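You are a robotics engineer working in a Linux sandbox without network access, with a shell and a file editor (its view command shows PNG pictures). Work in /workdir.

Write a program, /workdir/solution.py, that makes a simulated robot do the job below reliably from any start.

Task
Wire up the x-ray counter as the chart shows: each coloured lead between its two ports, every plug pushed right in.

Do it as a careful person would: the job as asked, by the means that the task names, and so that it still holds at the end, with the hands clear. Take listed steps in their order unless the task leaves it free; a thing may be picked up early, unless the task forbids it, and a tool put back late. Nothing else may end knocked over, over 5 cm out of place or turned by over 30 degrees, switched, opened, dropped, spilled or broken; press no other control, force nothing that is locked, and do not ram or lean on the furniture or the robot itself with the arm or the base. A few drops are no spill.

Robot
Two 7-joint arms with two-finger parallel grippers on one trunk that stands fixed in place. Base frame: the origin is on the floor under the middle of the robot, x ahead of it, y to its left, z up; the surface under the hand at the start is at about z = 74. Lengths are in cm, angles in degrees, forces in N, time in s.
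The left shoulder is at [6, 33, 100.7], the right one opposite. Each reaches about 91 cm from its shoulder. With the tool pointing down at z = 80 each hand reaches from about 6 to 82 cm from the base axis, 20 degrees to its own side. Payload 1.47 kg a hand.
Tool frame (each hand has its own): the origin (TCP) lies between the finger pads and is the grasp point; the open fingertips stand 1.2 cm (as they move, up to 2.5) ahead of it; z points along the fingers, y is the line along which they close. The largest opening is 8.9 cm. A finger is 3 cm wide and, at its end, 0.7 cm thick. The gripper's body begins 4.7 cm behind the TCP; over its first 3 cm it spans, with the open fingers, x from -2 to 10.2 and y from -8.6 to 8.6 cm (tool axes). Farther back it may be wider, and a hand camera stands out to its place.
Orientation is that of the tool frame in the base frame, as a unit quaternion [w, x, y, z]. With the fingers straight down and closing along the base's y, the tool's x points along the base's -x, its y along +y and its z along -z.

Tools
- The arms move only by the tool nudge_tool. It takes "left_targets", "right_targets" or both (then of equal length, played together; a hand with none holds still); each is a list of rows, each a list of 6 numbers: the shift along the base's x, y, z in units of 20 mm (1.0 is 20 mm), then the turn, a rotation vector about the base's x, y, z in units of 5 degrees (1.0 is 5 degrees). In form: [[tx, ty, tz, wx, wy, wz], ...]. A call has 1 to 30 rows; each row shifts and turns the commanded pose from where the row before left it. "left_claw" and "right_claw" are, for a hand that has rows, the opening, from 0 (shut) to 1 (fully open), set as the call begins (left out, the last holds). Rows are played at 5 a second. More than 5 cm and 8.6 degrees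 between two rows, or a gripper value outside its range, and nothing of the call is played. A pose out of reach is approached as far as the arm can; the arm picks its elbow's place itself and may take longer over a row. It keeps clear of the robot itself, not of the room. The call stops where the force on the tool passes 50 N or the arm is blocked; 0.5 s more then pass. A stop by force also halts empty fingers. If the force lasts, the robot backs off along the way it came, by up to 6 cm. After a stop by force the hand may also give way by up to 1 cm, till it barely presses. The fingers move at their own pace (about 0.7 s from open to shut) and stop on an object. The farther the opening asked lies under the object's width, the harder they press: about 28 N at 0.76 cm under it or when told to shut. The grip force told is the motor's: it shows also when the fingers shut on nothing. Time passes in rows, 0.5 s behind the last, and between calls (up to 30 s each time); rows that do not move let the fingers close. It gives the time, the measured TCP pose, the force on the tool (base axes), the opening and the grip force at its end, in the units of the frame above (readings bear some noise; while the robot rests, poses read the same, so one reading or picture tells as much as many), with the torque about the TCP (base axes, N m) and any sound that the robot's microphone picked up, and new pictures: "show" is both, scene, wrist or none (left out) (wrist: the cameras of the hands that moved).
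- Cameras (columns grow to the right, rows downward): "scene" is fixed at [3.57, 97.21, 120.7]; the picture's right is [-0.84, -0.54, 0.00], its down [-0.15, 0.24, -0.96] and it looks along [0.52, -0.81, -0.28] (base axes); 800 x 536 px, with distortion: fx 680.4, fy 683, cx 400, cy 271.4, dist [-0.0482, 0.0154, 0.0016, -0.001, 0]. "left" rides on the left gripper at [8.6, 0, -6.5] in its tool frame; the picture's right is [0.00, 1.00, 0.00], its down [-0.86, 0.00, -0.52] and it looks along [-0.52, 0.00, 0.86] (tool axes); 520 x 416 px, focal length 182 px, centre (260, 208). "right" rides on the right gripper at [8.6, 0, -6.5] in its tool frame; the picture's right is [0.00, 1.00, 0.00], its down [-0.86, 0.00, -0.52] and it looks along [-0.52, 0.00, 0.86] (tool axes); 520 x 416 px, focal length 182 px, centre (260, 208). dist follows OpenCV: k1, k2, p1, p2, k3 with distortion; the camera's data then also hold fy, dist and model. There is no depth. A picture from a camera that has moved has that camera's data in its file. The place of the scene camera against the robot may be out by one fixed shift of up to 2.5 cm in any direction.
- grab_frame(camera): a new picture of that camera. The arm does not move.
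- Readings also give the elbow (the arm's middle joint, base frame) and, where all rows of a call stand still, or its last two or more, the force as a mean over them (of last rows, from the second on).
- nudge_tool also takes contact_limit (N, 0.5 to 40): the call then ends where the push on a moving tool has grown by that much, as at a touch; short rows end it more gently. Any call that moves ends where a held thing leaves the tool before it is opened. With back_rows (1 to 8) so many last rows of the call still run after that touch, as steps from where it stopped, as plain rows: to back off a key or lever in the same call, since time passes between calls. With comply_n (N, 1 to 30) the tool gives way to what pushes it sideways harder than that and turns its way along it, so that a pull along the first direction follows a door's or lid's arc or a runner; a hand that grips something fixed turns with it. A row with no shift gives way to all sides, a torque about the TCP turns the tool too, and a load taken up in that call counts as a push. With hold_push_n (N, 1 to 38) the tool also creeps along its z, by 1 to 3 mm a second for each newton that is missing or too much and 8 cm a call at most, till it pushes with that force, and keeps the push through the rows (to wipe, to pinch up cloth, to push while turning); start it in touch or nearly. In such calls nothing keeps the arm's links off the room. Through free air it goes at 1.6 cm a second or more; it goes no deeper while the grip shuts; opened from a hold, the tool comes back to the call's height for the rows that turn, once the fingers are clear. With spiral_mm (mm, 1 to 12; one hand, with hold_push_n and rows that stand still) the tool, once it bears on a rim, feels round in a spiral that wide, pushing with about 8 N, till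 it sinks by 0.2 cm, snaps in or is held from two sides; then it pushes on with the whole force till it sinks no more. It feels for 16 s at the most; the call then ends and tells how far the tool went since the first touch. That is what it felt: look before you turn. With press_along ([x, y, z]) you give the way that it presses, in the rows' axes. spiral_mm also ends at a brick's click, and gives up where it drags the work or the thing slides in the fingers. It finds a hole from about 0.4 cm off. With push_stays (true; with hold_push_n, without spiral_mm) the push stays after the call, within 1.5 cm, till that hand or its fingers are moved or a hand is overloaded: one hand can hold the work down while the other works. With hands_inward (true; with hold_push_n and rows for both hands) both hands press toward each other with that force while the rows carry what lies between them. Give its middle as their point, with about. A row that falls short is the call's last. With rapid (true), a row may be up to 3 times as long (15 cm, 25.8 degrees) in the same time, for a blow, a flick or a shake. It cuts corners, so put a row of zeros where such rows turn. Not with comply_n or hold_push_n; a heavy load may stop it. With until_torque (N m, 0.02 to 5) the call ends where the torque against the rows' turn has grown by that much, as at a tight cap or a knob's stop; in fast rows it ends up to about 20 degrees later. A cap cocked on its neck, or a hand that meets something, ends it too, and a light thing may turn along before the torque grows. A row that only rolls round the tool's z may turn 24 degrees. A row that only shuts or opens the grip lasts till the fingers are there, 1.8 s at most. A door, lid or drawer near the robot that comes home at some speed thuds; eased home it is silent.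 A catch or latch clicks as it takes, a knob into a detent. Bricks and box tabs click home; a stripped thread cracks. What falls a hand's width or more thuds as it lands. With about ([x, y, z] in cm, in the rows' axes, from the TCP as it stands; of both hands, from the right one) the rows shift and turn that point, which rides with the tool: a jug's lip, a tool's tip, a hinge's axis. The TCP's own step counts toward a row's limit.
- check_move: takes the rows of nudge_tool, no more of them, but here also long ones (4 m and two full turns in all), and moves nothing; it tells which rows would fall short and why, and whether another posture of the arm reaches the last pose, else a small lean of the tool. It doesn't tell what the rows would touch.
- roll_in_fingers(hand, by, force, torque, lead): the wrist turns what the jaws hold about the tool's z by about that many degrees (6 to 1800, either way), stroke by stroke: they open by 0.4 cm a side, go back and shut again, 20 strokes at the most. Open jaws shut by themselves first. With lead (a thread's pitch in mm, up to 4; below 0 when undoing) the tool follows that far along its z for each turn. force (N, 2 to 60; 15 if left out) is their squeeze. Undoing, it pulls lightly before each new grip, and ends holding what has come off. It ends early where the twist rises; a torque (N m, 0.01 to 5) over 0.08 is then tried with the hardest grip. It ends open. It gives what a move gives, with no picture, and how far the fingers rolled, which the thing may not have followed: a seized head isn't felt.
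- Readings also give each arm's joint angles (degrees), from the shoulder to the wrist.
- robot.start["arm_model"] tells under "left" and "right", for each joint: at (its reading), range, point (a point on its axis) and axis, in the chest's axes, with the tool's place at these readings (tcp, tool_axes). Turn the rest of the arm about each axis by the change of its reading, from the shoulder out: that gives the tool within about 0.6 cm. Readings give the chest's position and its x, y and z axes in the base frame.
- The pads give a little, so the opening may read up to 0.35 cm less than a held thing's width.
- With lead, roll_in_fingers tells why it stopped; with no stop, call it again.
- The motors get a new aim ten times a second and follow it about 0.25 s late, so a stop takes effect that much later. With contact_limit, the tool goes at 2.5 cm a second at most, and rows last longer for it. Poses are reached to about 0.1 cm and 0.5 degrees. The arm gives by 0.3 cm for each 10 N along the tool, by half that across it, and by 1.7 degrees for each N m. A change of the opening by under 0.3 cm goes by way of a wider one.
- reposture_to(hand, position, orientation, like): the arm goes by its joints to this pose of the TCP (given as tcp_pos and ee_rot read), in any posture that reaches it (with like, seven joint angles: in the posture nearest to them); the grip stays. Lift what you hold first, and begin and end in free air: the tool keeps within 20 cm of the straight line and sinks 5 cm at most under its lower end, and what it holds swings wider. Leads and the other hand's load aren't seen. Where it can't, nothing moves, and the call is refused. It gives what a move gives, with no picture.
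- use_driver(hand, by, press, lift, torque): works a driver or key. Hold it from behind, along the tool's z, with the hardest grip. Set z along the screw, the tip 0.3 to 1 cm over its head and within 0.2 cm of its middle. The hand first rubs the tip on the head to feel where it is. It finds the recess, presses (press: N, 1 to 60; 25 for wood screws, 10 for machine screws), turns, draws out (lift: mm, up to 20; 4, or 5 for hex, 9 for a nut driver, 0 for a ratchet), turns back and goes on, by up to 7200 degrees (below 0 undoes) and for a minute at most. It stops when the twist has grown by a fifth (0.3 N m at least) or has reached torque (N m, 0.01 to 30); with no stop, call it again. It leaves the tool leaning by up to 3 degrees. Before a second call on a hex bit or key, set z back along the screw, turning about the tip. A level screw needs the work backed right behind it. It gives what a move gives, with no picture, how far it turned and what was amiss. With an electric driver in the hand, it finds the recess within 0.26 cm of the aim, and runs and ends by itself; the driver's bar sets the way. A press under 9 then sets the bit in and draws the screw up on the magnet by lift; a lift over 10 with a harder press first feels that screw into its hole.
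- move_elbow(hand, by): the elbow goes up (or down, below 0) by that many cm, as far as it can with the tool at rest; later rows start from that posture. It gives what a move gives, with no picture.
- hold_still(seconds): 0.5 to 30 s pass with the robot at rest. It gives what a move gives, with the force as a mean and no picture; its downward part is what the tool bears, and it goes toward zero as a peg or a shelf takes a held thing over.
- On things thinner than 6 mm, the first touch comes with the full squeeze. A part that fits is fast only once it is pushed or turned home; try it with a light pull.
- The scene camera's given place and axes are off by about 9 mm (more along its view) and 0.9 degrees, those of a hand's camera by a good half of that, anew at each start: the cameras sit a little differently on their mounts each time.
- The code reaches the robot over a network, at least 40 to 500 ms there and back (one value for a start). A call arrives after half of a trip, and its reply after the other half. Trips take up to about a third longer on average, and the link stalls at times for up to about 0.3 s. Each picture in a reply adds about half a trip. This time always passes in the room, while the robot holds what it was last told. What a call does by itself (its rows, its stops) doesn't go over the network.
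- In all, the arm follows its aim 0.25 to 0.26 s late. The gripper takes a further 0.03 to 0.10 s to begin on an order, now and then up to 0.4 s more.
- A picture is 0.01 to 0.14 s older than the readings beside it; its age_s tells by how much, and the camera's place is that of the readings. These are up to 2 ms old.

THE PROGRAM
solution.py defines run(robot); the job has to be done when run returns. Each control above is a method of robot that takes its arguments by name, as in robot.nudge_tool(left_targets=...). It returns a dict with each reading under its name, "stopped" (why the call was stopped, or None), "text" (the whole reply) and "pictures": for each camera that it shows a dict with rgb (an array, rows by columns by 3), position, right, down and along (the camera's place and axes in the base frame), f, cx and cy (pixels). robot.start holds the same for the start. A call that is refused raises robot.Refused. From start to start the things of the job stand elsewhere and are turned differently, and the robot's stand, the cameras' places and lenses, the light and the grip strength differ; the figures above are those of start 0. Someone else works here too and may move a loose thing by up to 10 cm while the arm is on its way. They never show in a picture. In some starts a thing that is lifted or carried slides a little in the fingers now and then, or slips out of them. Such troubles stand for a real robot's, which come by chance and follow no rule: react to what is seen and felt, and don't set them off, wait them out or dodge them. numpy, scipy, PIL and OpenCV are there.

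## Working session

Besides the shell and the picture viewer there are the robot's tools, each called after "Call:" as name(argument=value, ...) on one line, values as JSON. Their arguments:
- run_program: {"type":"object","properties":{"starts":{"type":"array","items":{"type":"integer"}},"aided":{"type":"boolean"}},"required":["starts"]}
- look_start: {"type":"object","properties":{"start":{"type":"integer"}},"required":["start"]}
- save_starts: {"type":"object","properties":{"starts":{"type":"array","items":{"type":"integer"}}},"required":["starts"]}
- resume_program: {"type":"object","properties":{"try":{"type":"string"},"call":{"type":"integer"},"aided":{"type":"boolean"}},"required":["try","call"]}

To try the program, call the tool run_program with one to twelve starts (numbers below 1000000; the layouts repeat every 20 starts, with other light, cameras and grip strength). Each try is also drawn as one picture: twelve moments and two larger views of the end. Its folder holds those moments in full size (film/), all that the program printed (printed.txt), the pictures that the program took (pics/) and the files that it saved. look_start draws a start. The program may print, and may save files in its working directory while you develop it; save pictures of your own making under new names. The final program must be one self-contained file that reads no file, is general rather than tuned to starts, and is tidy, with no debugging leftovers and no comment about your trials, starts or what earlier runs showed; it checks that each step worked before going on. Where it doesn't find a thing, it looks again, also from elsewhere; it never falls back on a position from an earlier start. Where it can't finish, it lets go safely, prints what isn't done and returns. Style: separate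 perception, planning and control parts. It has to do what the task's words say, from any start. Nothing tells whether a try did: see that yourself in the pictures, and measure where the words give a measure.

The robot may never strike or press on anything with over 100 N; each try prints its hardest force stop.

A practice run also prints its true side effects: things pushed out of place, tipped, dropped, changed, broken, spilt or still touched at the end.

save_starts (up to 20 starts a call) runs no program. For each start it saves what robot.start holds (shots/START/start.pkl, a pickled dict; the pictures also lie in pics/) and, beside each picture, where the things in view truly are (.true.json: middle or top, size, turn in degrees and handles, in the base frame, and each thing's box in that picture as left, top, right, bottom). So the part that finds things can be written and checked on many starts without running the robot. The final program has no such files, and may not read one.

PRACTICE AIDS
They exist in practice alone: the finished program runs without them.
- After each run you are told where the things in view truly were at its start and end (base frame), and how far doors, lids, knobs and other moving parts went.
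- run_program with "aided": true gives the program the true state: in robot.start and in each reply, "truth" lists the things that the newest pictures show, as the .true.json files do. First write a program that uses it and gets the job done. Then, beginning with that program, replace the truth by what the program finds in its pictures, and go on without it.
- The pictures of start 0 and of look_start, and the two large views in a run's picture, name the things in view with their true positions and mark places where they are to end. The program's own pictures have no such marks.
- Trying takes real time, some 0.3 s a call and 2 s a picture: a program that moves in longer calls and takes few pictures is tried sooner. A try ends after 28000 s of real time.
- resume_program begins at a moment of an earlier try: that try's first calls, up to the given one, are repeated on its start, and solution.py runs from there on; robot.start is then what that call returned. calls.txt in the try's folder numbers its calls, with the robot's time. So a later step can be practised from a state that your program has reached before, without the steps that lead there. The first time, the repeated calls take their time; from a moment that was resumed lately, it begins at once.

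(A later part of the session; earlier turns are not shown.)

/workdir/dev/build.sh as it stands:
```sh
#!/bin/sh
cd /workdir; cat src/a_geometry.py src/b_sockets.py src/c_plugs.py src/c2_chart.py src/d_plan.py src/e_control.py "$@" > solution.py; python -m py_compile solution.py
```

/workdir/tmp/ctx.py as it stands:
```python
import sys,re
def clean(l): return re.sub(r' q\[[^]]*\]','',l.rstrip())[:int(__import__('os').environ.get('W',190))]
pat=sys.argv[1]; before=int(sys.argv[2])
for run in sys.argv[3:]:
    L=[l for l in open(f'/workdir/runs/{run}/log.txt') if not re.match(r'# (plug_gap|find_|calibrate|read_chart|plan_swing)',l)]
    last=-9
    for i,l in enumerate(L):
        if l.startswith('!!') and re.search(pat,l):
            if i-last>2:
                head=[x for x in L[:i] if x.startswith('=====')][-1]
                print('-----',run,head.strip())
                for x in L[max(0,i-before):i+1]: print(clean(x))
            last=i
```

```bash
cd /workdir; W=170 python tmp/ctx.py 'slid' 26 015_start100 015_start110 | cut -c1-170
```

```text
----- 015_start100 ===== connect blue ANALYSER IN left y24.3
  135 t 401.1 l n12 p[-2.5   2.18  7.24] a[ 0.2 12.4 -0.3] F[-18.6   4.2   2.3] w1.37 g28 ey24 {'hold_push_n': 20.0}
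  136 t 402.6 l n 5 p[-2.54  2.2   7.19] a[ 0.3 13.6 -0.7] F[-6.1  0.  -1.1] w1.37 g28 ey24
  137 t 404.2 l n 5 p[-2.54  2.21  7.17] a[ 0.4 13.7 -0.7] F[-2.8 -0.  -0.8] w1.37 g28 ey24
  138 t 405.4 l n 2 p[-2.31  2.22  7.28] a[ 0.4 14.  -1.2] F[-0.6  0.  -0. ] w2.49 g0 ey25
  139 t 407.5 l n 8 p[-3.95  2.27 10.3 ] a[ 0.4 14.  -1.2] F[-0.1 -0.   0. ] w2.49 g0 ey25
  140 t 410.2 l n10 p[-4.36  9.62 21.2 ] a[ 1.1 -9.9  0.1] F[ 0.6 -0.2  0. ] w2.49 g0 ey29  PIC 140
===== connect blue ANALYSER IN left y24.3
  141 t 415.6 l n14 p[-8.13 31.16 11.3 ] a[79.3 -0.2 -0. ] F[-0.3  0.1 -0.1] w2.49 g0 ey31  PIC 141
  142 t 418.1 l n 6 p[-16.44  33.15  11.34] a[77.  -0.1 -0.1] F[-0.6 -0.   0.2] w2.49 g0 ey32  PIC 142
# fit_plug blue flat=False (-9.39,24.36,0.74) y76 p-0.6 [0.95 0.94]
# fit_plug blue flat=True (-9.38,24.36,0.70) y76 p0.0 [0.95 0.94]
# plan_grasp open 2.5 sb 2.60 h 2.20 tilt 16.0 bite 0.37 roll 0 cost -1.54 PART [-4.71 -0.    1.35]
  143 t 422.6 l n10 p[-10.12  21.82   5.87] a[77.2 15.7  0.1] F[ 0.1 -0.2 -0.3] w2.49 g0 ey30  PIC 143
# fit_plug blue flat=False (-9.39,24.36,0.73) y76 p-0.4 [0.95 0.94 0.94]
# fit_plug blue flat=True (-9.38,24.37,0.70) y76 p0.0 [0.95 0.94 0.93]
# plan_grasp open 2.5 sb 2.60 h 2.20 tilt 16.0 bite 0.37 roll 0 cost -1.54 PART [-4.71 -0.    1.35]
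  144 t 426.6 l n 9 p[-8.86 26.64  3.99] a[77.1 16.4  0.1] F[-0.   0.  -0.1] w0.01 g23 ey31
  145 t 428.4 l n 6 p[-8.67 26.51  2.89] a[77.7 16.1 -0.1] F[ 0.2  0.  -0.1] w0.01 g22 ey31 {'contact_limit': 4.0}
  146 t 429.6 l n 2 p[-8.66 26.51  2.9 ] a[77.7 16.1 -0.1] F[-0.   0.1 -0.1] w2.49 g0 ey31
  147 t 433.5 l n17 p[-10.01  21.91   2.84] a[77.7 15.7  0.2] F[0.4 0.9 0. ] w2.49 g0 ey30 {'contact_limit': 4.0}
  148 t 434.7 l n 3 p[-9.94 21.83  2.94] a[77.2 16.1 -0.1] F[ 0.2  0.4 -0.1] w2.49 g0 ey30 {'contact_limit': 4.0}
  149 t 435.8 l n 2 p[-9.95 21.82  2.95] a[77.2 16.1 -0.1] F[-0.2  0.1 -0. ] w1.40 g28 ey30
  150 t 437.2 l n 4 p[-10.12  21.81   4.81] a[77.2 16.1 -0.1] F[-0.2  0.1  0. ] w1.40 g28 ey30
  151 t 439.0 l n 5 p[-10.09  21.9   10.59] a[77.7 16.1 -0.1] F[ 0.  -0.3 -0.1] w1.40 g28 ey30
  152 t 443.7 l n20 p[-5.5   6.37  7.21] a[ 1.3 16.2  0. ] F[ 0.7  0.1 -0.1] w1.34 g29 ey29  PIC 152
# sits_as_gripped False d -0.11 0.09 6.4 px -4.9 agree 0.90
!! connect HITCH the blue plug has slid in the fingers
----- 015_start100 ===== connect blue ANALYSER IN left y23.8
===== put_down 24.4
# plan_resting_place (-8.00,24.37,0.70) y76 p0.0
  153 t 446.3 l n 4 p[-5.54  6.3  10.53] a[ 1.3 16.2  0. ] F[-0.3  0.4  0.4] w1.34 g28 ey29
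  154 t 450.9 l n20 p[-8.65 21.86  4.31] a[77.4 15.9  0.1] F[ 0.5 -0.5 -0.7] w1.39 g28 ey30
  155 t 453.1 l n 8 p[-8.64 21.83  2.93] a[77.4 16.2 -0.2] F[-0.6 -0.5  0.2] w1.39 g28 ey30 {'contact_limit': 3.0}  ['stopped in row 8 (left hand): TOUCH']
  156 t 454.3 l n 2 p[-8.64 21.83  2.93] a[77.4 16.2 -0.2] F[-0.1 -0.   0. ] w2.00 g0 ey30
  157 t 456.2 l n 6 p[-8.66 21.84 10.55] a[77.4 16.2 -0.2] F[-0.3  0.3  0.7] w2.00 g0 ey30
  158 t 459.6 l n14 p[-10.44  13.01  21.04] a[ 1.1 22.  -0.1] F[-0.1  0.1  0.1] w2.00 g0 ey32  PIC 158
  159 t 462.0 l n 8 p[-4.53 22.16 21.3 ] a[ 1.6 -9.8  0.1] F[-0.2  0.1  0.3] w2.00 g0 ey31  PIC 159
===== connect blue ANALYSER IN left y23.8
  160 t 467.6 l n14 p[-6.56 30.27 11.28] a[75.9 -0.3 -0.2] F[0.1 0.1 0. ] w2.48 g0 ey32  PIC 160
  161 t 470.0 l n 6 p[-15.13  32.85  11.44] a[75.5  0.1  0.2] F[-0.5  0.1  0.2] w2.48 g0 ey33  PIC 161
# fit_plug blue flat=False (-8.35,23.84,0.71) y74 p-0.5 [0.94 0.94]
# fit_plug blue flat=True (-8.34,23.84,0.70) y74 p0.0 [0.94 0.94]
# plan_grasp open 2.5 sb 2.60 h 2.20 tilt 16.0 bite 0.37 roll 0 cost -2.12
  162 t 474.2 l n10 p[-9.03 21.16  5.87] a[75.7 16.  -0. ] F[ 0.1 -0.3  0. ] w2.48 g0 ey30  PIC 162
# fit_plug blue flat=False (-8.33,23.83,0.66) y74 p-1.0 [0.94 0.94 0.92]
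# fit_plug blue flat=True (-8.34,23.83,0.70) y74 p0.0 [0.94 0.94 0.92]
# plan_grasp open 2.5 sb 2.60 h 2.20 tilt 16.0 bite 0.37 roll 0 cost -2.12
  163 t 477.6 l n 4 p[-9.05 21.44  4.13] a[75.7 16.  -0. ] F[ 0.1 -0.3  0.3] w2.48 g0 ey29
  164 t 479.6 l n 7 p[-9.1  21.27  2.86] a[75.8 16.  -0.1] F[-0.1 -0.1  0.1] w2.48 g0 ey29 {'contact_limit': 4.0}
  165 t 480.7 l n 2 p[-9.08 21.27  2.9 ] a[75.7 16.  -0. ] F[ 0.  -0.5  1.1] w1.39 g27 ey29
  166 t 482.3 l n 5 p[-9.08 21.39  4.86] a[75.8 16.  -0.1] F[ 0.1 -0.2 -0. ] w1.39 g28 ey29
  167 t 484.2 l n 5 p[-9.16 21.33 10.66] a[75.8 16.  -0.1] F[-0.4  0.1 -0.1] w1.39 g28 ey30
  168 t 488.9 l n20 p[-5.52  6.41  7.08] a[ 1.5 15.9  0.2] F[-0.1  0.4 -0.4] w1.39 g28 ey28  PIC 168
# sits_as_gripped False d 0.02 0.02 4.9 px -2.4 agree 0.92
!! connect HITCH the blue plug has slid in the fingers
----- 015_start110 ===== connect blue ANALYSER IN left y24.5
# plan_resting_place (-7.50,24.74,0.70) y70 p0.0
  154 t 447.3 l n 4 p[-8.03 23.54  4.23] a[69.7 16.3 -0.1] F[-0.  -0.1 -0.4] w1.39 g28 ey30
  155 t 449.5 l n 8 p[-7.99 23.36  2.97] a[69.5 15.9 -0. ] F[ 0.1  0.1 -0.2] w1.39 g28 ey30 {'contact_limit': 3.0}
  156 t 450.9 l n 2 p[-8.   23.37  2.87] a[69.5 15.8  0.1] F[-0.1 -0.  -0.1] w2.00 g0 ey30
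  157 t 452.9 l n 6 p[-7.99 23.38 10.42] a[69.5 15.8  0.1] F[0.4 0.1 0.5] w2.00 g0 ey31
  158 t 456.3 l n14 p[-4.62 25.19 21.26] a[  1.5 -10.1  -0.3] F[-0.3  0.4  0.2] w2.00 g0 ey34  PIC 158
===== connect blue ANALYSER IN left y24.5
  159 t 461.5 l n13 p[-5.62 31.03 11.34] a[70.8 -0.2  0.1] F[ 0.3  0.1 -0.1] w2.50 g0 ey33  PIC 159
  160 t 463.8 l n 6 p[-13.99  33.95  11.25] a[70.8  0.2  0. ] F[-0.2  0.2 -0.1] w2.50 g0 ey36  PIC 160
# fit_plug blue flat=False (-7.80,24.55,0.76) y71 p1.3 [0.94 0.94]
# fit_plug blue flat=True (-7.78,24.54,0.70) y70 p0.0 [0.94 0.93]
# plan_grasp open 2.5 sb 2.60 h 2.20 tilt 16.0 bite 0.37 roll 0 cost -1.54 PART [-4.71  0.    1.35]
  161 t 468.0 l n10 p[-8.88 21.96  6.03] a[70.4 15.9  0. ] F[ 0.6 -0.1 -0.4] w2.50 g0 ey30  PIC 161
# fit_plug blue flat=False (-7.79,24.54,0.74) y71 p1.5 [0.94 0.93 0.91]
# fit_plug blue flat=True (-7.79,24.54,0.70) y71 p0.0 [0.94 0.93 0.91]
# plan_grasp open 2.5 sb 2.60 h 2.20 tilt 16.0 bite 0.37 roll 0 cost -1.54 PART [-4.71 -0.    1.35]
  162 t 472.1 l n 9 p[-7.01 26.85  3.83] a[70.4 15.9  0. ] F[ 0.  -0.4 -0. ] w0.00 g22 ey31
  163 t 473.8 l n 6 p[-6.91 26.65  2.89] a[70.4 15.9  0. ] F[-0.2 -0.3 -0. ] w0.00 g22 ey30 {'contact_limit': 4.0}
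  164 t 475.2 l n 2 p[-6.97 26.62  2.89] a[70.7 16.2 -0.1] F[-0.1  0.1 -0. ] w2.49 g0 ey30
  165 t 479.2 l n17 p[-8.66 22.    2.92] a[70.8 16.2  0. ] F[0.5 0.4 0.3] w2.49 g0 ey30 {'contact_limit': 4.0}
  166 t 480.4 l n 3 p[-8.65 22.02  2.92] a[70.3 15.8  0.3] F[ 0.2  0.2 -0. ] w2.49 g0 ey29 {'contact_limit': 4.0}
  167 t 481.6 l n 2 p[-8.65 22.02  2.91] a[70.3 15.8  0.3] F[-0.1 -0.2 -0.1] w1.39 g28 ey29
  168 t 483.0 l n 4 p[-8.66 22.08  4.78] a[70.7 16.2 -0.1] F[ 0.4 -0.3 -0.3] w1.39 g28 ey30
  169 t 484.9 l n 5 p[-8.74 22.18 10.57] a[70.8 16.2 -0.1] F[-0.3  0.2  0.3] w1.39 g28 ey31
  170 t 489.4 l n19 p[-5.45  6.37  7.22] a[ 0.1 15.7 -0. ] F[ 0.4 -0.1 -0. ] w1.39 g27 ey27  PIC 170
# sits_as_gripped False d -0.17 0.23 -3.9 px -2.4 agree 0.90
!! connect HITCH the blue plug has slid in the fingers
----- 015_start110 ===== connect blue ANALYSER IN left y24.2
# plan_resting_place (-7.50,24.54,0.70) y71 p0.0
  171 t 492.4 l n 4 p[-5.57  6.25 10.6 ] a[ 0.1 15.7 -0. ] F[0.1 0.1 0. ] w1.39 g28 ey28
  172 t 497.0 l n19 p[-8.42 21.96  4.14] a[70.4 15.9 -0.1] F[ 0.1 -0.  -0.7] w1.39 g28 ey29
  173 t 498.8 l n 7 p[-8.32 21.98  2.95] a[70.6 15.7  0.1] F[-1.   0.  -0.1] w1.39 g27 ey29 {'contact_limit': 3.0}  ['stopped in row 6 (left hand): TOUCH']
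  174 t 500.0 l n 2 p[-8.32 21.98  2.95] a[70.7 15.7  0.1] F[ 0.  -0.  -0.2] w1.97 g0 ey29
  175 t 501.9 l n 6 p[-8.3  21.95 10.4 ] a[70.6 15.7  0.1] F[-0.4  0.1  0.5] w1.97 g0 ey31
  176 t 505.2 l n13 p[-10.46  13.1   21.23] a[ 0.1 22.  -0. ] F[-0.1 -0.1 -0. ] w1.97 g0 ey36  PIC 176
  177 t 507.7 l n 8 p[-4.83 22.12 21.11] a[  0. -10.   0.] F[0.3 0.3 0.1] w1.97 g0 ey33  PIC 177
===== connect blue ANALYSER IN left y24.2
  178 t 513.3 l n13 p[-5.08 30.59 11.39] a[69.8  0.1 -0.3] F[-0.1 -0.1 -0.2] w2.50 g0 ey34  PIC 178
  179 t 515.5 l n 5 p[-12.26  33.4   11.39] a[70.3 -0.1  0.3] F[-0.5  0.2 -0.5] w2.50 g0 ey36  PIC 179
# fit_plug blue flat=False (-7.60,24.23,0.78) y70 p2.1 [0.94 0.94]
# plan_grasp open 2.0 sb 2.60 h 2.24 tilt 16.0 bite 0.33 roll 0 cost -1.77
  180 t 519.7 l n10 p[-8.39 21.46  5.72] a[70.2 17.9 -0.3] F[ 0.1 -0.1 -0.2] w1.95 g0 ey30  PIC 180
# fit_plug blue flat=False (-7.59,24.22,0.74) y70 p1.7 [0.94 0.94 0.9 ]
# fit_plug blue flat=True (-7.59,24.21,0.70) y70 p0.0 [0.94 0.94 0.9 ]
# plan_grasp open 2.0 sb 2.60 h 2.20 tilt 16.0 bite 0.37 roll 0 cost -1.89
  181 t 522.7 l n 4 p[-8.61 21.85  4.22] a[70.2 16.2  0.3] F[-0.  -0.  -0.2] w1.95 g0 ey30
  182 t 523.9 l n 3 p[-8.52 21.73  4.23] a[69.7 16.  -0.2] F[ 0.1  0.2 -0.4] w1.95 g0 ey30
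  183 t 525.9 l n 7 p[-8.57 21.6   2.99] a[70.2 16.  -0.1] F[ 0.2  0.  -0.3] w1.95 g0 ey29 {'contact_limit': 4.0}
  184 t 527.1 l n 3 p[-8.49 21.79  2.92] a[70.1 16.2  0.3] F[0.2 0.1 0. ] w1.95 g0 ey29 {'contact_limit': 4.0}
  185 t 528.3 l n 2 p[-8.49 21.79  2.93] a[70.1 16.2  0.3] F[-0.1 -0.4  0.1] w1.41 g28 ey29
  186 t 529.7 l n 4 p[-8.5  21.82  4.86] a[70.1 15.9 -0.1] F[-0.  -0.3 -0.2] w1.41 g27 ey30
  187 t 531.6 l n 5 p[-8.48 21.79 10.49] a[70.1 15.9 -0.1] F[-0.5  0.2 -0.2] w1.41 g28 ey31
  188 t 536.1 l n19 p[-5.68  6.44  7.26] a[-0.1 16.2  0. ] F[ 0.3  0.3 -0.2] w1.41 g28 ey28  PIC 188
# sits_as_gripped False d -0.08 0.09 2.6 px -3.0 agree 0.93
!! connect HITCH the blue plug has slid in the fingers
```

```bash
cd /workdir; sh dev/build.sh; awk 'length>120{print FILENAME": "FNR": "length}' solution.py; awk '{if(length>m)m=length}END{print "max",m}' solution.py; python - <<'E'
import ast,re,collections
src=open('solution.py').read()
t=ast.parse(src)
defs=[]
for n in ast.walk(t):
    if isinstance(n,(ast.FunctionDef,ast.ClassDef)): defs.append(n.name)
for n in t.body:
    if isinstance(n,ast.Assign):
        for x in ast.walk(n.targets[0]):
            if isinstance(x,ast.Name): defs.append(x.id)
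    if isinstance(n,(ast.Import,ast.ImportFrom)):
        defs+= [a.asname or a.name for a in n.names]
uses=collections.Counter()
for n in ast.walk(t):
    if isinstance(n,ast.Name) and isinstance(n.ctx,ast.Load): uses[n.id]+=1
    if isinstance(n,ast.Attribute) and isinstance(n.ctx,ast.Load): uses[n.attr]+=1
print('unused',[d for d in defs if not uses[d]])
stores={n.attr for n in ast.walk(t) if isinstance(n,ast.Attribute) and isinstance(n.ctx,ast.Store)}
print('attr unused',[s for s in stores if not uses[s]])
# unused args / locals
for f in ast.walk(t):
    if isinstance(f,ast.FunctionDef):
        loads={n.id for n in ast.walk(f) if isinstance(n,ast.Name) and isinstance(n.ctx,ast.Load)}
        st={n.id for n in ast.walk(f) if isinstance(n,ast.Name) and isinstance(n.ctx,ast.Store)}|{a.arg for a in f.args.args}
        u=[s for s in st-loads if s not in('_','self')]
        if u: print(f.name,u)
E
grep -n -i -E "trial|start [0-9]|run [0-9]|earlier|debug|truth|open\(" solution.py; python -m pyflakes solution.py 2>&1 | head
```

```text
max 120
unused ['run', '__matmul__', 'BOOT_RADII']
attr unused []
491:        trial = unpack(v)
493:            (view.project([trial.port(port).p for port in seen], view.camera(v[:6]))
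python3.13: No module named pyflakes
```

```bash
cd /workdir; cp -r src src_015; sed -i '/^BOOT_RADII/d' src/a_geometry.py; sed -i 's/        trial = unpack(v)/        fitted = unpack(v)/; s/\[trial.port(port).p for port in seen\]/[fitted.port(port).p for port in seen]/' src/b_sockets.py; sh dev/build.sh; diff <(cat src_015/[a-e]*.py | sort) <(sort solution.py); tail -12 solution.py; wc -l solution.py; cp solution.py tmp/sol016.py
```

```text
557c557
<             (view.project([trial.port(port).p for port in seen], view.camera(v[:6]))
---
>             (view.project([fitted.port(port).p for port in seen], view.camera(v[:6]))
936a937
>         fitted = unpack(v)
1320d1320
<         trial = unpack(v)
1996d1995
< BOOT_RADII = (0.4, 0.28)
            print(f"Not done: the {colour} lead is not right in {port}.")


def run(robot):
    job = Job(robot)
    try:
        job.wire_up()
    except job.troubles as trouble:
        print(f"Giving up: {trouble}.")
    finally:
        job.withdraw()
        job.report()
2163 solution.py
```

Call:
run_program(starts=[112,113,114,115,116,117,118,119,120,121,122,123], aided=false)

```text
start 112: the program ran to its end; ended at 798 s after 270 calls; force stops 0; side effects: none; picture: runs/016_start112/film.png
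truly, at the start (base frame, cm): red lead middle [34.7, 9.0, 75.1]; red plug middle [34.7, 30.3, 75.5], turned 0.0 degrees; red plug middle [34.7, -12.3, 75.5], turned 0.0 degrees; green lead middle [27.3, 2.0, 75.1]; green plug middle [27.3, 31.8, 75.5], turned 1.0 degrees; green plug middle [27.3, -27.8, 75.5], turned 0.0 degrees; blue lead middle [38.4, -4.0, 75.1]; blue plug middle [38.4, 14.3, 75.5], turned 0.0 degrees; blue plug middle [38.4, -22.3, 75.5], turned 0.0 degrees; yellow lead middle [31.0, -1.0, 75.1]; yellow plug middle [31.0, 17.3, 75.5], turned 180.0 degrees; yellow plug middle [31.0, -19.3, 75.5], turned 0.0 degrees; point detector middle [51.5, 23.0, 80.1], turned -90.0 degrees; module crate middle [50.9, -7.0, 82.8], turned -90.0 degrees; counter board middle [41.5, 2.0, 75.4], turned -90.0 degrees
truly, at the end (base frame, cm): red lead middle [33.0, 14.2, 77.8]; red plug middle [44.1, 20.8, 79.8], turned 89.0 degrees; red plug middle [44.1, 5.8, 79.8], turned -89.0 degrees; green lead middle [31.8, 10.5, 76.9]; green plug middle [43.1, 25.4, 79.8], turned -94.0 degrees; green plug middle [43.1, -9.1, 79.8], turned 108.0 degrees; blue lead middle [34.2, -5.9, 77.3]; blue plug middle [43.1, -0.6, 79.8], turned -90.0 degrees; blue plug middle [43.1, -13.3, 79.7], turned 106.0 degrees; yellow lead middle [34.0, -10.4, 77.6]; yellow plug middle [43.1, -4.8, 79.8], turned -89.0 degrees; yellow plug middle [43.1, -17.6, 79.7], turned 120.0 degrees; point detector middle [51.6, 23.0, 80.1], turned -90.0 degrees; module crate middle [51.0, -7.0, 82.8], turned -90.0 degrees; counter board middle [41.6, 2.0, 75.4], turned -90.0 degrees
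Trying again: the views of the yellow plug do not agree.
Trying again: the views of the yellow plug do not agree.
Trying again: the views of the yellow plug do not agree.
Trying again: the red plug is not where it was.
Done: all four leads are right in their ports.

start 113: the program ran to its end; ended at 626 s after 227 calls; force stops 0; side effects: none; picture: runs/016_start113/film.png
truly, at the start (base frame, cm): red lead middle [39.7, 4.0, 75.1]; red plug middle [39.7, 25.3, 75.5], turned 0.0 degrees; red plug middle [39.7, -17.3, 75.5], turned 0.0 degrees; green lead middle [32.3, -3.0, 75.1]; green plug middle [32.3, 26.8, 75.5], turned 1.0 degrees; green plug middle [32.3, -32.8, 75.5], turned 0.0 degrees; blue lead middle [43.4, -9.0, 75.1]; blue plug middle [43.4, 9.3, 75.5], turned 0.0 degrees; blue plug middle [43.4, -27.3, 75.5], turned 0.0 degrees; yellow lead middle [36.0, -6.0, 75.1]; yellow plug middle [36.0, 12.3, 75.5], turned 180.0 degrees; yellow plug middle [36.0, -24.3, 75.5], turned 0.0 degrees; module crate middle [55.9, -12.0, 82.8], turned -90.0 degrees; point detector middle [56.5, 18.0, 80.1], turned -90.0 degrees; counter board middle [46.5, -3.0, 75.4], turned -90.0 degrees
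truly, at the end (base frame, cm): red lead middle [37.9, 8.7, 77.9]; red plug middle [49.1, 15.7, 79.8], turned 88.0 degrees; red plug middle [49.1, 0.8, 79.8], turned -89.0 degrees; green lead middle [36.5, 5.3, 76.9]; green plug middle [48.1, 20.3, 79.8], turned -93.0 degrees; green plug middle [48.1, -14.1, 79.8], turned 115.0 degrees; blue lead middle [39.2, -11.0, 77.3]; blue plug middle [48.1, -5.6, 79.8], turned -90.0 degrees; blue plug middle [48.1, -18.3, 79.8], turned -95.0 degrees; yellow lead middle [39.0, -15.5, 77.6]; yellow plug middle [48.1, -9.8, 79.8], turned -88.0 degrees; yellow plug middle [48.1, -22.6, 79.8], turned 95.0 degrees; point detector middle [56.6, 18.0, 80.1], turned -90.0 degrees; module crate middle [56.0, -12.0, 82.8], turned -90.0 degrees; counter board middle [46.6, -3.0, 75.4], turned -90.0 degrees
Trying again: the fingers met something beside the yellow plug.
Done: all four leads are right in their ports.

start 114: the program ran to its end; ended at 608 s after 222 calls; force stops 0; side effects: none; picture: runs/016_start114/film.png
truly, at the start (base frame, cm): red lead middle [34.4, 8.4, 75.1]; red plug middle [34.2, 29.7, 75.5], turned 1.0 degrees; red plug middle [34.6, -12.9, 75.5], turned 1.0 degrees; green lead middle [27.1, 1.3, 75.1]; green plug middle [26.7, 31.1, 75.5], turned 2.0 degrees; green plug middle [27.4, -28.5, 75.5], turned 1.0 degrees; blue lead middle [38.2, -4.6, 75.1]; blue plug middle [38.0, 13.7, 75.5], turned 1.0 degrees; blue plug middle [38.4, -22.9, 75.5], turned 1.0 degrees; yellow lead middle [30.8, -1.7, 75.1]; yellow plug middle [30.6, 16.6, 75.5], turned -180.0 degrees; yellow plug middle [31.0, -19.9, 75.5], turned 1.0 degrees; module crate middle [50.8, -7.5, 82.8], turned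 -89.0 degrees; point detector middle [51.0, 22.6, 80.1], turned -89.0 degrees; counter board middle [41.3, 1.4, 75.4], turned -89.0 degrees
truly, at the end (base frame, cm): red lead middle [32.5, 13.0, 77.8]; red plug middle [43.8, 20.2, 79.8], turned -89.0 degrees; red plug middle [43.8, 5.2, 79.8], turned -89.0 degrees; green lead middle [31.0, 9.2, 76.8]; green plug middle [42.7, 24.8, 79.8], turned -89.0 degrees; green plug middle [42.9, -9.7, 79.8], turned 105.0 degrees; blue lead middle [34.0, -6.8, 77.3]; blue plug middle [42.9, -1.2, 79.8], turned -88.0 degrees; blue plug middle [43.0, -13.9, 79.8], turned 96.0 degrees; yellow lead middle [33.9, -11.1, 77.8]; yellow plug middle [42.9, -5.4, 79.8], turned -88.0 degrees; yellow plug middle [43.0, -18.2, 79.8], turned -103.0 degrees; point detector middle [51.3, 22.6, 80.1], turned -89.0 degrees; module crate middle [50.9, -7.5, 82.8], turned -89.0 degrees; counter board middle [41.3, 1.4, 75.4], turned -89.0 degrees
Trying again: the fingers met something beside the blue plug.
Done: all four leads are right in their ports.

start 115: the program ran to its end; ended at 609 s after 230 calls; force stops 0; side effects: none; picture: runs/016_start115/film.png
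truly, at the start (base frame, cm): red lead middle [34.7, 9.0, 75.1]; red plug middle [34.7, 30.3, 75.5], turned 0.0 degrees; red plug middle [34.7, -12.3, 75.5], turned 0.0 degrees; green lead middle [27.3, 2.0, 75.1]; green plug middle [27.3, 31.8, 75.5], turned 1.0 degrees; green plug middle [27.3, -27.8, 75.5], turned 0.0 degrees; blue lead middle [38.4, -4.0, 75.1]; blue plug middle [38.4, 14.3, 75.5], turned 0.0 degrees; blue plug middle [38.4, -22.3, 75.5], turned 0.0 degrees; yellow lead middle [31.0, -1.0, 75.1]; yellow plug middle [31.0, 17.3, 75.5], turned 180.0 degrees; yellow plug middle [31.0, -19.3, 75.5], turned 0.0 degrees; point detector middle [51.5, 23.0, 80.1], turned -90.0 degrees; module crate middle [50.9, -7.0, 82.8], turned -90.0 degrees; counter board middle [41.5, 2.0, 75.4], turned -90.0 degrees
truly, at the end (base frame, cm): red lead middle [32.9, 14.1, 77.6]; red plug middle [44.1, 20.7, 79.8], turned -90.0 degrees; red plug middle [44.1, 5.8, 79.8], turned -90.0 degrees; green lead middle [31.9, 10.5, 77.0]; green plug middle [43.1, 25.4, 79.9], turned -99.0 degrees; green plug middle [43.1, -9.1, 79.8], turned 107.0 degrees; blue lead middle [34.0, -6.4, 77.3]; blue plug middle [43.1, -0.6, 79.8], turned -87.0 degrees; blue plug middle [43.1, -13.3, 79.8], turned 94.0 degrees; yellow lead middle [34.0, -10.3, 77.6]; yellow plug middle [43.1, -4.8, 79.8], turned -89.0 degrees; yellow plug middle [43.1, -17.6, 79.8], turned 92.0 degrees; point detector middle [51.6, 23.0, 80.1], turned -90.0 degrees; module crate middle [51.0, -7.0, 82.8], turned -90.0 degrees; counter board middle [41.6, 2.0, 75.4], turned -90.0 degrees
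Done: all four leads are right in their ports.

start 116: the program ran to its end; ended at 650 s after 235 calls; force stops 0; side effects: none; picture: runs/016_start116/film.png
truly, at the start (base frame, cm): red lead middle [44.1, 13.4, 75.1]; red plug middle [44.0, 34.7, 75.5], turned 1.0 degrees; red plug middle [44.3, -7.9, 75.5], turned 1.0 degrees; green lead middle [36.8, 6.4, 75.1]; green plug middle [36.6, 36.1, 75.5], turned 2.0 degrees; green plug middle [37.0, -23.4, 75.5], turned 1.0 degrees; blue lead middle [47.9, 0.4, 75.1]; blue plug middle [47.8, 18.7, 75.5], turned 1.0 degrees; blue plug middle [48.1, -17.8, 75.5], turned 1.0 degrees; yellow lead middle [40.5, 3.4, 75.1]; yellow plug middle [40.4, 21.7, 75.5], turned -180.0 degrees; yellow plug middle [40.6, -14.9, 75.5], turned 1.0 degrees; module crate middle [60.4, -2.5, 82.8], turned -90.0 degrees; point detector middle [60.8, 27.5, 80.1], turned -90.0 degrees
truly, at the end (base frame, cm): red lead middle [42.3, 18.1, 77.9]; red plug middle [53.5, 25.2, 79.8], turned -89.0 degrees; red plug middle [53.5, 10.2, 79.8], turned -89.0 degrees; green lead middle [41.0, 14.7, 76.9]; green plug middle [52.4, 29.8, 79.8], turned -99.0 degrees; green plug middle [52.6, -4.7, 79.8], turned 127.0 degrees; blue lead middle [43.7, -1.8, 77.3]; blue plug middle [52.6, 3.8, 79.8], turned -84.0 degrees; blue plug middle [52.7, -8.9, 79.8], turned 94.0 degrees; yellow lead middle [43.7, -5.9, 77.5]; yellow plug middle [52.6, -0.4, 79.8], turned 12.0 degrees; yellow plug middle [52.7, -13.2, 79.8], turned 93.0 degrees; point detector middle [61.0, 27.5, 80.1], turned -90.0 degrees; module crate middle [60.5, -2.5, 82.8], turned -90.0 degrees; counter board middle [51.1, 6.5, 75.4], turned -90.0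 degrees
Done: all four leads are right in their ports.

start 117: the program ran to its end; ended at 651 s after 244 calls; force stops 0; side effects: none; picture: runs/016_start117/film.png
truly, at the start (base frame, cm): red lead middle [39.7, 14.0, 75.1]; red plug middle [39.7, 35.3, 75.5], turned 0.0 degrees; red plug middle [39.7, -7.3, 75.5], turned 0.0 degrees; green lead middle [32.3, 7.0, 75.1]; green plug middle [32.3, 36.8, 75.5], turned 1.0 degrees; green plug middle [32.3, -22.8, 75.5], turned 0.0 degrees; blue lead middle [43.4, 1.0, 75.1]; blue plug middle [43.4, 19.3, 75.5], turned 0.0 degrees; blue plug middle [43.4, -17.3, 75.5], turned 0.0 degrees; yellow lead middle [36.0, 4.0, 75.1]; yellow plug middle [36.0, 22.3, 75.5], turned 180.0 degrees; yellow plug middle [36.0, -14.3, 75.5], turned 0.0 degrees; module crate middle [55.9, -2.0, 82.8], turned -90.0 degrees; point detector middle [56.5, 28.0, 80.1], turned -90.0 degrees
truly, at the end (base frame, cm): red lead middle [37.8, 18.7, 77.9]; red plug middle [49.0, 25.7, 79.8], turned 89.0 degrees; red plug middle [49.1, 10.8, 79.8], turned 79.0 degrees; green lead middle [36.5, 15.3, 76.9]; green plug middle [48.1, 30.3, 79.8], turned -93.0 degrees; green plug middle [48.0, -4.1, 79.8], turned -150.0 degrees; blue lead middle [39.2, -0.9, 77.3]; blue plug middle [48.0, 4.4, 79.8], turned -91.0 degrees; blue plug middle [48.0, -8.4, 79.8], turned 108.0 degrees; yellow lead middle [39.0, -5.3, 77.6]; yellow plug middle [48.1, 0.2, 79.8], turned -85.0 degrees; yellow plug middle [48.0, -12.7, 79.8], turned 94.0 degrees; point detector middle [56.6, 28.0, 80.1], turned -90.0 degrees; module crate middle [56.0, -2.0, 82.8], turned -90.0 degrees; counter board middle [46.6, 7.0, 75.4], turned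 -90.0 degrees
Trying again: the blue plug has slid in the fingers.
Done: all four leads are right in their ports.

start 118: the program ran to its end; ended at 612 s after 232 calls; force stops 0; side effects: none; picture: runs/016_start118/film.png
truly, at the start (base frame, cm): red lead middle [34.7, 4.0, 75.1]; red plug middle [34.7, 25.3, 75.5], turned 0.0 degrees; red plug middle [34.7, -17.3, 75.5], turned 0.0 degrees; green lead middle [27.3, -3.0, 75.1]; green plug middle [27.3, 26.8, 75.5], turned 1.0 degrees; green plug middle [27.3, -32.8, 75.5], turned 0.0 degrees; blue lead middle [38.4, -9.0, 75.1]; blue plug middle [38.4, 9.3, 75.5], turned 0.0 degrees; blue plug middle [38.4, -27.3, 75.5], turned 0.0 degrees; yellow lead middle [31.0, -6.0, 75.1]; yellow plug middle [31.0, 12.3, 75.5], turned 180.0 degrees; yellow plug middle [31.0, -24.3, 75.5], turned 0.0 degrees; module crate middle [50.9, -12.0, 82.8], turned -90.0 degrees; point detector middle [51.5, 18.0, 80.1], turned -90.0 degrees; counter board middle [41.5, -3.0, 75.4], turned -90.0 degrees
truly, at the end (base frame, cm): red lead middle [33.1, 9.3, 77.8]; red plug middle [44.2, 15.8, 79.8], turned -89.0 degrees; red plug middle [44.1, 0.7, 79.8], turned -89.0 degrees; green lead middle [31.8, 5.4, 77.0]; green plug middle [43.2, 20.4, 79.9], turned -113.0 degrees; green plug middle [43.1, -14.1, 79.8], turned 99.0 degrees; blue lead middle [34.1, -11.2, 77.3]; blue plug middle [43.1, -5.6, 79.8], turned -88.0 degrees; blue plug middle [43.1, -18.3, 79.8], turned 96.0 degrees; yellow lead middle [34.0, -15.4, 77.7]; yellow plug middle [43.1, -9.8, 79.8], turned -90.0 degrees; yellow plug middle [43.1, -22.6, 79.8], turned 111.0 degrees; point detector middle [51.7, 18.0, 80.1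], turned -90.0 degrees; module crate middle [51.0, -12.0, 82.8], turned -90.0 degrees; counter board middle [41.6, -3.0, 75.4], turned -90.0 degrees
Done: all four leads are right in their ports.

start 119: the program ran to its end; ended at 628 s after 244 calls; force stops 0; side effects: none; picture: runs/016_start119/film.png
truly, at the start (base frame, cm): red lead middle [39.7, 14.0, 75.1]; red plug middle [39.7, 35.3, 75.5], turned 0.0 degrees; red plug middle [39.7, -7.3, 75.5], turned 0.0 degrees; green lead middle [32.3, 7.0, 75.1]; green plug middle [32.3, 36.8, 75.5], turned 1.0 degrees; green plug middle [32.3, -22.8, 75.5], turned 0.0 degrees; blue lead middle [43.4, 1.0, 75.1]; blue plug middle [43.4, 19.3, 75.5], turned 0.0 degrees; blue plug middle [43.4, -17.3, 75.5], turned 0.0 degrees; yellow lead middle [36.0, 4.0, 75.1]; yellow plug middle [36.0, 22.3, 75.5], turned 180.0 degrees; yellow plug middle [36.0, -14.3, 75.5], turned 0.0 degrees; module crate middle [55.9, -2.0, 82.8], turned -90.0 degrees; point detector middle [56.5, 28.0, 80.1], turned -90.0 degrees; counter board middle [46.5, 7.0, 75.4], turned -90.0 degrees
truly, at the end (base frame, cm): red lead middle [37.8, 18.6, 77.8]; red plug middle [49.1, 25.7, 79.8], turned -91.0 degrees; red plug middle [49.1, 10.8, 79.8], turned -90.0 degrees; green lead middle [36.6, 15.5, 77.0]; green plug middle [48.1, 30.3, 79.9], turned -99.0 degrees; green plug middle [48.0, -4.1, 79.8], turned -99.0 degrees; blue lead middle [39.2, -0.9, 77.3]; blue plug middle [48.1, 4.4, 79.8], turned -89.0 degrees; blue plug middle [48.1, -8.3, 79.8], turned -161.0 degrees; yellow lead middle [39.0, -5.4, 77.6]; yellow plug middle [48.1, 0.2, 79.8], turned -89.0 degrees; yellow plug middle [48.0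, -12.6, 79.8], turned 101.0 degrees; point detector middle [56.6, 28.0, 80.1], turned -90.0 degrees; module crate middle [56.0, -2.0, 82.8], turned -90.0 degrees; counter board middle [46.6, 7.0, 75.4], turned -90.0 degrees
Done: all four leads are right in their ports.

start 120: the program ran to its end; ended at 591 s after 209 calls; force stops 0; side effects: none; picture: runs/016_start120/film.png
truly, at the start (base frame, cm): red lead middle [39.4, 8.3, 75.1]; red plug middle [38.9, 29.6, 75.5], turned 2.0 degrees; red plug middle [39.9, -13.0, 75.5], turned 2.0 degrees; green lead middle [32.1, 1.1, 75.1]; green plug middle [31.4, 30.9, 75.5], turned 3.0 degrees; green plug middle [32.9, -28.7, 75.5], turned 2.0 degrees; blue lead middle [43.4, -4.6, 75.1]; blue plug middle [42.9, 13.6, 75.5], turned 2.0 degrees; blue plug middle [43.8, -22.9, 75.5], turned 2.0 degrees; yellow lead middle [35.9, -1.8, 75.1]; yellow plug middle [35.5, 16.4, 75.5], turned -179.0 degrees; yellow plug middle [36.4, -20.1, 75.5], turned 2.0 degrees; module crate middle [56.0, -7.3, 82.8], turned -89.0 degrees; counter board middle [46.3, 1.4, 75.4], turned -89.0 degrees; point detector middle [55.8, 22.7, 80.1], turned -89.0 degrees
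truly, at the end (base frame, cm): red lead middle [37.4, 12.9, 77.8]; red plug middle [48.5, 20.2, 79.8], turned -89.0 degrees; red plug middle [48.8, 5.2, 79.8], turned -89.0 degrees; green lead middle [35.8, 9.1, 76.8]; green plug middle [47.4, 24.8, 79.8], turned -90.0 degrees; green plug middle [48.2, -9.7, 79.8], turned 104.0 degrees; blue lead middle [39.2, -6.9, 77.3]; blue plug middle [48.0, -1.2, 79.8], turned -86.0 degrees; blue plug middle [48.3, -13.9, 79.8], turned 95.0 degrees; yellow lead middle [39.2, -11.2, 77.7]; yellow plug middle [48.1, -5.4, 79.8], turned -86.0 degrees; yellow plug middle [48.4, -18.2, 79.8], turned 94.0 degrees; point detector middle [55.9, 22.7, 80.1], turned -89.0 degrees; module crate middle [56.1, -7.3, 82.8], turned -89.0 degrees; counter board middle [46.4, 1.4, 75.4], turned -89.0 degrees
Done: all four leads are right in their ports.

start 121: the program ran to its end; ended at 627 s after 225 calls; force stops 0; side effects: none; picture: runs/016_start121/film.png
truly, at the start (base frame, cm): red lead middle [38.8, 8.4, 75.1]; red plug middle [38.7, 29.7, 75.5], turned 1.0 degrees; red plug middle [39.0, -12.9, 75.5], turned 1.0 degrees; green lead middle [31.5, 1.3, 75.1]; green plug middle [31.3, 31.1, 75.5], turned 2.0 degrees; green plug middle [31.7, -28.4, 75.5], turned 1.0 degrees; blue lead middle [42.6, -4.6, 75.1]; blue plug middle [42.5, 13.7, 75.5], turned 1.0 degrees; blue plug middle [42.8, -22.9, 75.5], turned 1.0 degrees; yellow lead middle [35.3, -1.7, 75.1]; yellow plug middle [35.1, 16.6, 75.5], turned -180.0 degrees; yellow plug middle [35.4, -19.9, 75.5], turned 1.0 degrees; module crate middle [55.2, -7.5, 82.8], turned -90.0 degrees; point detector middle [55.6, 22.5, 80.1], turned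 -90.0 degrees; counter board middle [45.7, 1.4, 75.4], turned -90.0 degrees
truly, at the end (base frame, cm): red lead middle [37.0, 13.0, 77.9]; red plug middle [48.2, 20.1, 79.8], turned 91.0 degrees; red plug middle [48.3, 5.2, 79.8], turned -78.0 degrees; green lead middle [35.5, 9.5, 77.0]; green plug middle [47.1, 24.7, 79.9], turned -123.0 degrees; green plug middle [47.4, -9.7, 79.8], turned 111.0 degrees; blue lead middle [38.5, -6.5, 77.3]; blue plug middle [47.3, -1.2, 79.8], turned -89.0 degrees; blue plug middle [47.4, -13.9, 79.8], turned 101.0 degrees; yellow lead middle [38.3, -11.1, 77.7]; yellow plug middle [47.3, -5.4, 79.8], turned -88.0 degrees; yellow plug middle [47.4, -18.2, 79.8], turned 95.0 degrees; point detector middle [55.7, 22.5, 80.1], turned -90.0 degrees; module crate middle [55.3, -7.5, 82.8], turned -90.0 degrees; counter board middle [45.8, 1.4, 75.4], turned -90.0 degrees; wiring chart middle [77.4, 37.6, 87.3], turned -93.0 degrees
Done: all four leads are right in their ports.

start 122: the program ran to its end; ended at 602 s after 213 calls; force stops 0; side effects: none; picture: runs/016_start122/film.png
truly, at the start (base frame, cm): red lead middle [34.7, 9.0, 75.1]; red plug middle [34.7, 30.3, 75.5], turned 0.0 degrees; red plug middle [34.7, -12.3, 75.5], turned 0.0 degrees; green lead middle [27.3, 2.0, 75.1]; green plug middle [27.3, 31.8, 75.5], turned 1.0 degrees; green plug middle [27.3, -27.8, 75.5], turned 0.0 degrees; blue lead middle [38.4, -4.0, 75.1]; blue plug middle [38.4, 14.3, 75.5], turned 0.0 degrees; blue plug middle [38.4, -22.3, 75.5], turned 0.0 degrees; yellow lead middle [31.0, -1.0, 75.1]; yellow plug middle [31.0, 17.3, 75.5], turned 180.0 degrees; yellow plug middle [31.0, -19.3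, 75.5], turned 0.0 degrees; module crate middle [50.9, -7.0, 82.8], turned -90.0 degrees; counter board middle [41.5, 2.0, 75.4], turned -90.0 degrees; point detector middle [51.5, 23.0, 80.1], turned -90.0 degrees
truly, at the end (base frame, cm): red lead middle [32.9, 13.8, 77.9]; red plug middle [44.2, 20.7, 79.8], turned 90.0 degrees; red plug middle [44.0, 5.8, 79.8], turned 89.0 degrees; green lead middle [31.5, 10.3, 76.9]; green plug middle [43.2, 25.3, 79.8], turned -89.0 degrees; green plug middle [43.1, -9.1, 79.8], turned 97.0 degrees; blue lead middle [34.3, -5.7, 77.3]; blue plug middle [43.1, -0.6, 79.8], turned -88.0 degrees; blue plug middle [43.0, -13.3, 79.8], turned 100.0 degrees; yellow lead middle [34.0, -10.4, 77.7]; yellow plug middle [43.1, -4.8, 79.8], turned -90.0 degrees; yellow plug middle [43.1, -17.6, 79.8], turned -99.0 degrees; point detector middle [51.7, 23.0, 80.1], turned -90.0 degrees; module crate middle [51.0, -7.0, 82.8], turned -90.0 degrees; counter board middle [41.6, 2.0, 75.4], turned -90.0 degrees
Done: all four leads are right in their ports.

start 123: the program ran to its end; ended at 646 s after 231 calls; force stops 0; side effects: none; picture: runs/016_start123/film.png
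truly, at the start (base frame, cm): red lead middle [39.7, 9.0, 75.1]; red plug middle [39.7, 30.3, 75.5], turned 0.0 degrees; red plug middle [39.7, -12.3, 75.5], turned 0.0 degrees; green lead middle [32.3, 2.0, 75.1]; green plug middle [32.3, 31.8, 75.5], turned 1.0 degrees; green plug middle [32.3, -27.8, 75.5], turned 0.0 degrees; blue lead middle [43.4, -4.0, 75.1]; blue plug middle [43.4, 14.3, 75.5], turned 0.0 degrees; blue plug middle [43.4, -22.3, 75.5], turned 0.0 degrees; yellow lead middle [36.0, -1.0, 75.1]; yellow plug middle [36.0, 17.3, 75.5], turned 180.0 degrees; yellow plug middle [36.0, -19.3, 75.5], turned 0.0 degrees; point detector middle [56.5, 23.0, 80.1], turned -90.0 degrees; module crate middle [55.9, -7.0, 82.8], turned -90.0 degrees; counter board middle [46.5, 2.0, 75.4], turned -90.0 degrees
truly, at the end (base frame, cm): red lead middle [37.8, 13.6, 78.0]; red plug middle [49.1, 20.7, 79.8], turned -89.0 degrees; red plug middle [49.1, 5.8, 79.8], turned -90.0 degrees; green lead middle [36.2, 10.1, 76.9]; green plug middle [48.1, 25.3, 79.8], turned -89.0 degrees; green plug middle [48.1, -9.1, 79.8], turned 141.0 degrees; blue lead middle [39.1, -6.2, 77.3]; blue plug middle [48.1, -0.6, 79.8], turned -86.0 degrees; blue plug middle [48.1, -13.3, 79.8], turned 95.0 degrees; yellow lead middle [39.0, -10.4, 77.8]; yellow plug middle [48.0, -4.8, 79.8], turned -93.0 degrees; yellow plug middle [48.1, -17.6, 79.8], turned 92.0 degrees; point detector middle [56.6, 23.0, 80.1], turned -90.0 degrees; module crate middle [56.0, -7.0, 82.8], turned -90.0 degrees; counter board middle [46.6, 2.0, 75.4], turned -90.0 degrees; wiring chart middle [78.2, 34.5, 87.3], turned -92.0 degrees
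Trying again: the red plug is not where it was.
Done: all four leads are right in their ports.
```

```bash
cd /workdir; ls runs/016_start112 | head; ls runs/016_start112/pics | wc -l; cat runs/016_start112/printed.txt | cut -c1-200; head -c 1500 runs/016_start112/calls.txt
```

```text
calls.txt
film
film.png
pics
printed.txt
solution.py
182
Trying again: the views of the yellow plug do not agree.
Trying again: the views of the yellow plug do not agree.
Trying again: the views of the yellow plug do not agree.
Trying again: the red plug is not where it was.
Done: all four leads are right in their ports.
1 4.2 s nudge_tool
2 6.0 s reposture_to
3 8.6 s nudge_tool
4 11.3 s nudge_tool
5 14.9 s nudge_tool
6 18.0 s nudge_tool
7 20.8 s nudge_tool
8 23.9 s nudge_tool
9 26.6 s nudge_tool
10 30.1 s nudge_tool
11 33.2 s nudge_tool
12 39.2 s nudge_tool
13 43.2 s nudge_tool
14 50.6 s nudge_tool
15 53.4 s nudge_tool
16 61.1 s nudge_tool
17 63.7 s nudge_tool
18 66.5 s nudge_tool
19 71.2 s nudge_tool
20 74.9 s nudge_tool
21 76.2 s nudge_tool
22 78.3 s nudge_tool
23 79.6 s nudge_tool
24 81.1 s nudge_tool
25 82.6 s nudge_tool
26 85.6 s nudge_tool
27 89.0 s nudge_tool
28 91.3 s nudge_tool
29 92.8 s nudge_tool
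30 95.1 s nudge_tool
31 98.9 s nudge_tool
32 106.7 s nudge_tool
33 109.5 s nudge_tool
34 114.0 s nudge_tool
35 116.9 s nudge_tool
36 119.0 s nudge_tool
37 120.5 s nudge_tool
38 122.0 s nudge_tool
39 126.4 s nudge_tool
40 128.6 s nudge_tool
41 129.9 s nudge_tool
42 132.1 s nudge_tool
43 136.2 s nudge_tool
44 145.3 s nudge_tool
45 148.1 s nudge_tool
46 153.4 s nudge_tool
47 157.4 s nudge_tool
48 159.5 s nudge_tool
49 160.8 s nudge_tool
50 162.1 s nudge_tool
51 163.7 s nudge_tool
52 167.5 s nudge_tool
53 169.7 s nudge_tool
54 171.0 s nudge_tool
55 173.0 s nudge_tool
56 177.1 s nudge_tool
57 184.3 s nudge_tool
58 187.0 s nudge_tool
59 189.7 s nudge_tool
60 194.3 s nudge_tool
61 197.5 s nudge_tool
62 199.6 s nudge_tool
63 201.1 s nudge_tool
64 202.6 s nudge_tool
65 204.6 s nudge_tool
66 210.1 s nudge_tool
67 211.7 s nudge_tool
68 214.0 s nudge_tool
69 217.1 s nudge_tool
70 218.8 s nudge_tool
7
```

View /workdir/runs/016_start112/film.png

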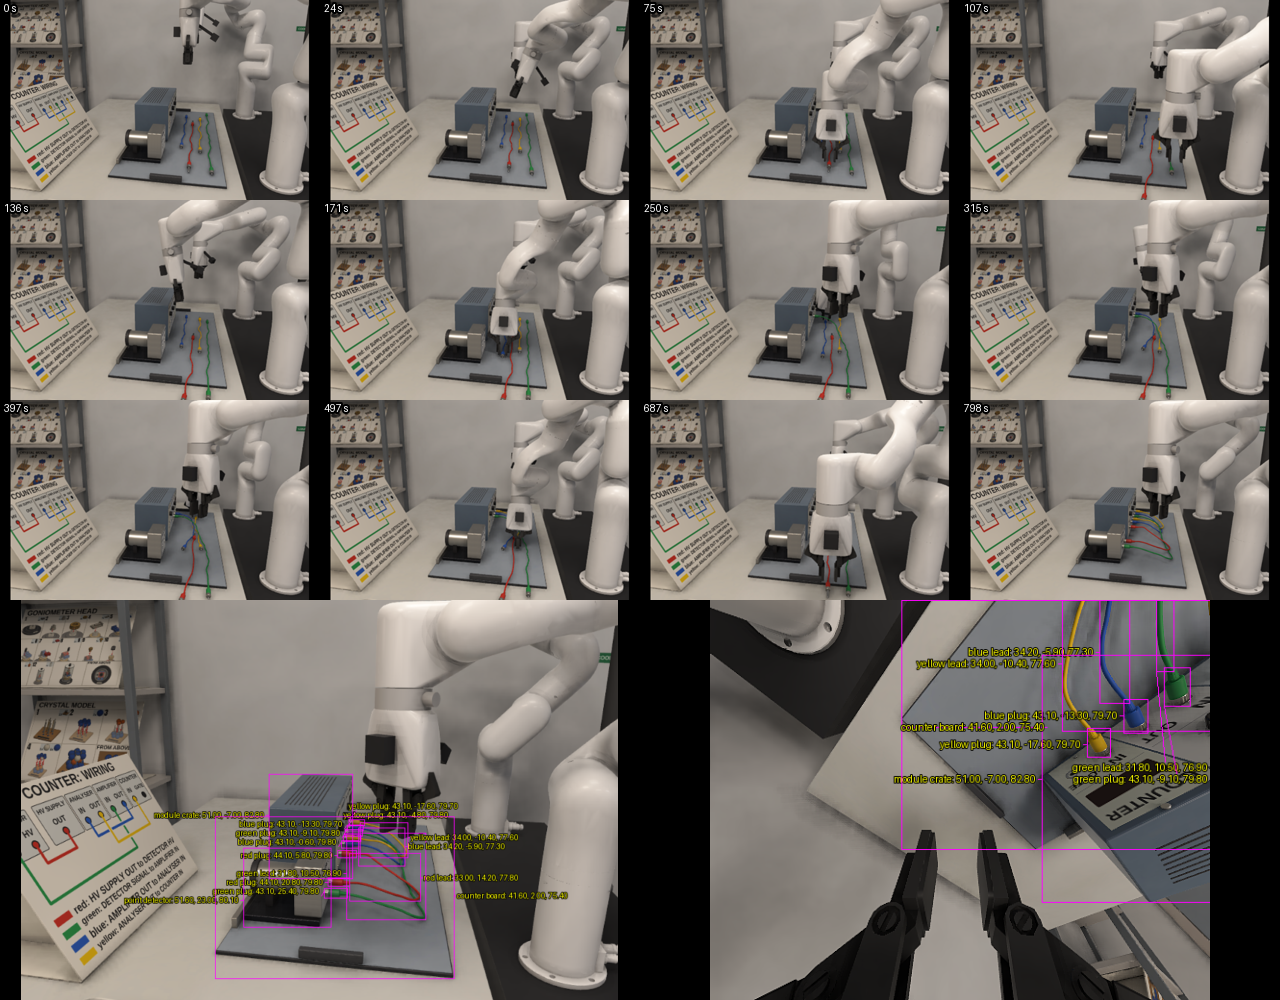

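```bash
cd /workdir; awk '$2>350 && $2<520' runs/016_start112/calls.txt | awk '{printf "%s:%s ", $1,$2}'; echo; ls runs/016_start112/pics | grep png | tr '\n' ' '
```

```text
109:350.1 110:351.9 111:356.4 112:357.7 113:364.5 114:365.8 115:367.9 116:374.9 117:377.6 118:384.8 119:387.6 120:392.8 121:396.5 122:398.4 123:399.7 124:401.4 125:403.5 126:409.1 127:411.0 128:412.3 129:414.0 130:422.6 131:425.8 132:427.5 133:429.3 134:430.6 135:432.9 136:435.1 137:440.1 138:442.7 139:445.5 140:450.0 141:454.0 142:455.3 143:457.2 144:458.6 145:461.2 146:463.4 147:464.7 148:466.4 149:468.6 150:470.9 151:472.2 152:474.3 153:478.3 154:484.6 155:487.2 156:491.5 157:495.4 158:497.3 159:498.8 160:501.9 161:504.4 162:505.7 163:507.1 164:508.6 165:510.7 166:516.1 167:517.9 168:519.2 
000_left.png 000_right.png 000_scene.png 004_right.png 005_right.png 007_right.png 008_right.png 011_left.png 013_left.png 014_left.png 016_left.png 017_left.png 019_left.png 022_right.png 025_left.png 026_left.png 028_left.png 044_left.png 045_left.png 047_left.png 048_left.png 060_left.png 062_left.png 064_left.png 065_left.png 078_left.png 081_right.png 082_right.png 083_right.png 090_right.png 100_right.png 101_right.png 103_right.png 104_right.png 111_right.png 122_right.png 123_right.png 124_right.png 125_right.png 127_right.png 128_right.png 129_right.png 130_right.png 131_right.png 133_right.png 134_right.png 135_right.png 136_right.png 137_right.png 140_right.png 152_right.png 153_right.png 154_right.png 155_right.png 162_right.png 173_right.png 175_left.png 176_left.png 178_left.png 192_left.png 193_left.png 194_left.png 195_left.png 206_left.png 217_left.png 218_left.png 219_left.png 221_left.png 228_left.png 239_left.png 241_right.png 242_right.png 243_right.png 250_right.png 258_right.png 270_right.png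 272_left.png 273_left.png 274_left.png 275_left.png 277_left.png 278_left.png 285_left.png 295_left.png 296_left.png 297_left.png 298_left.png 304_left.png 314_left.png 315_left.png 317_right.png 
```

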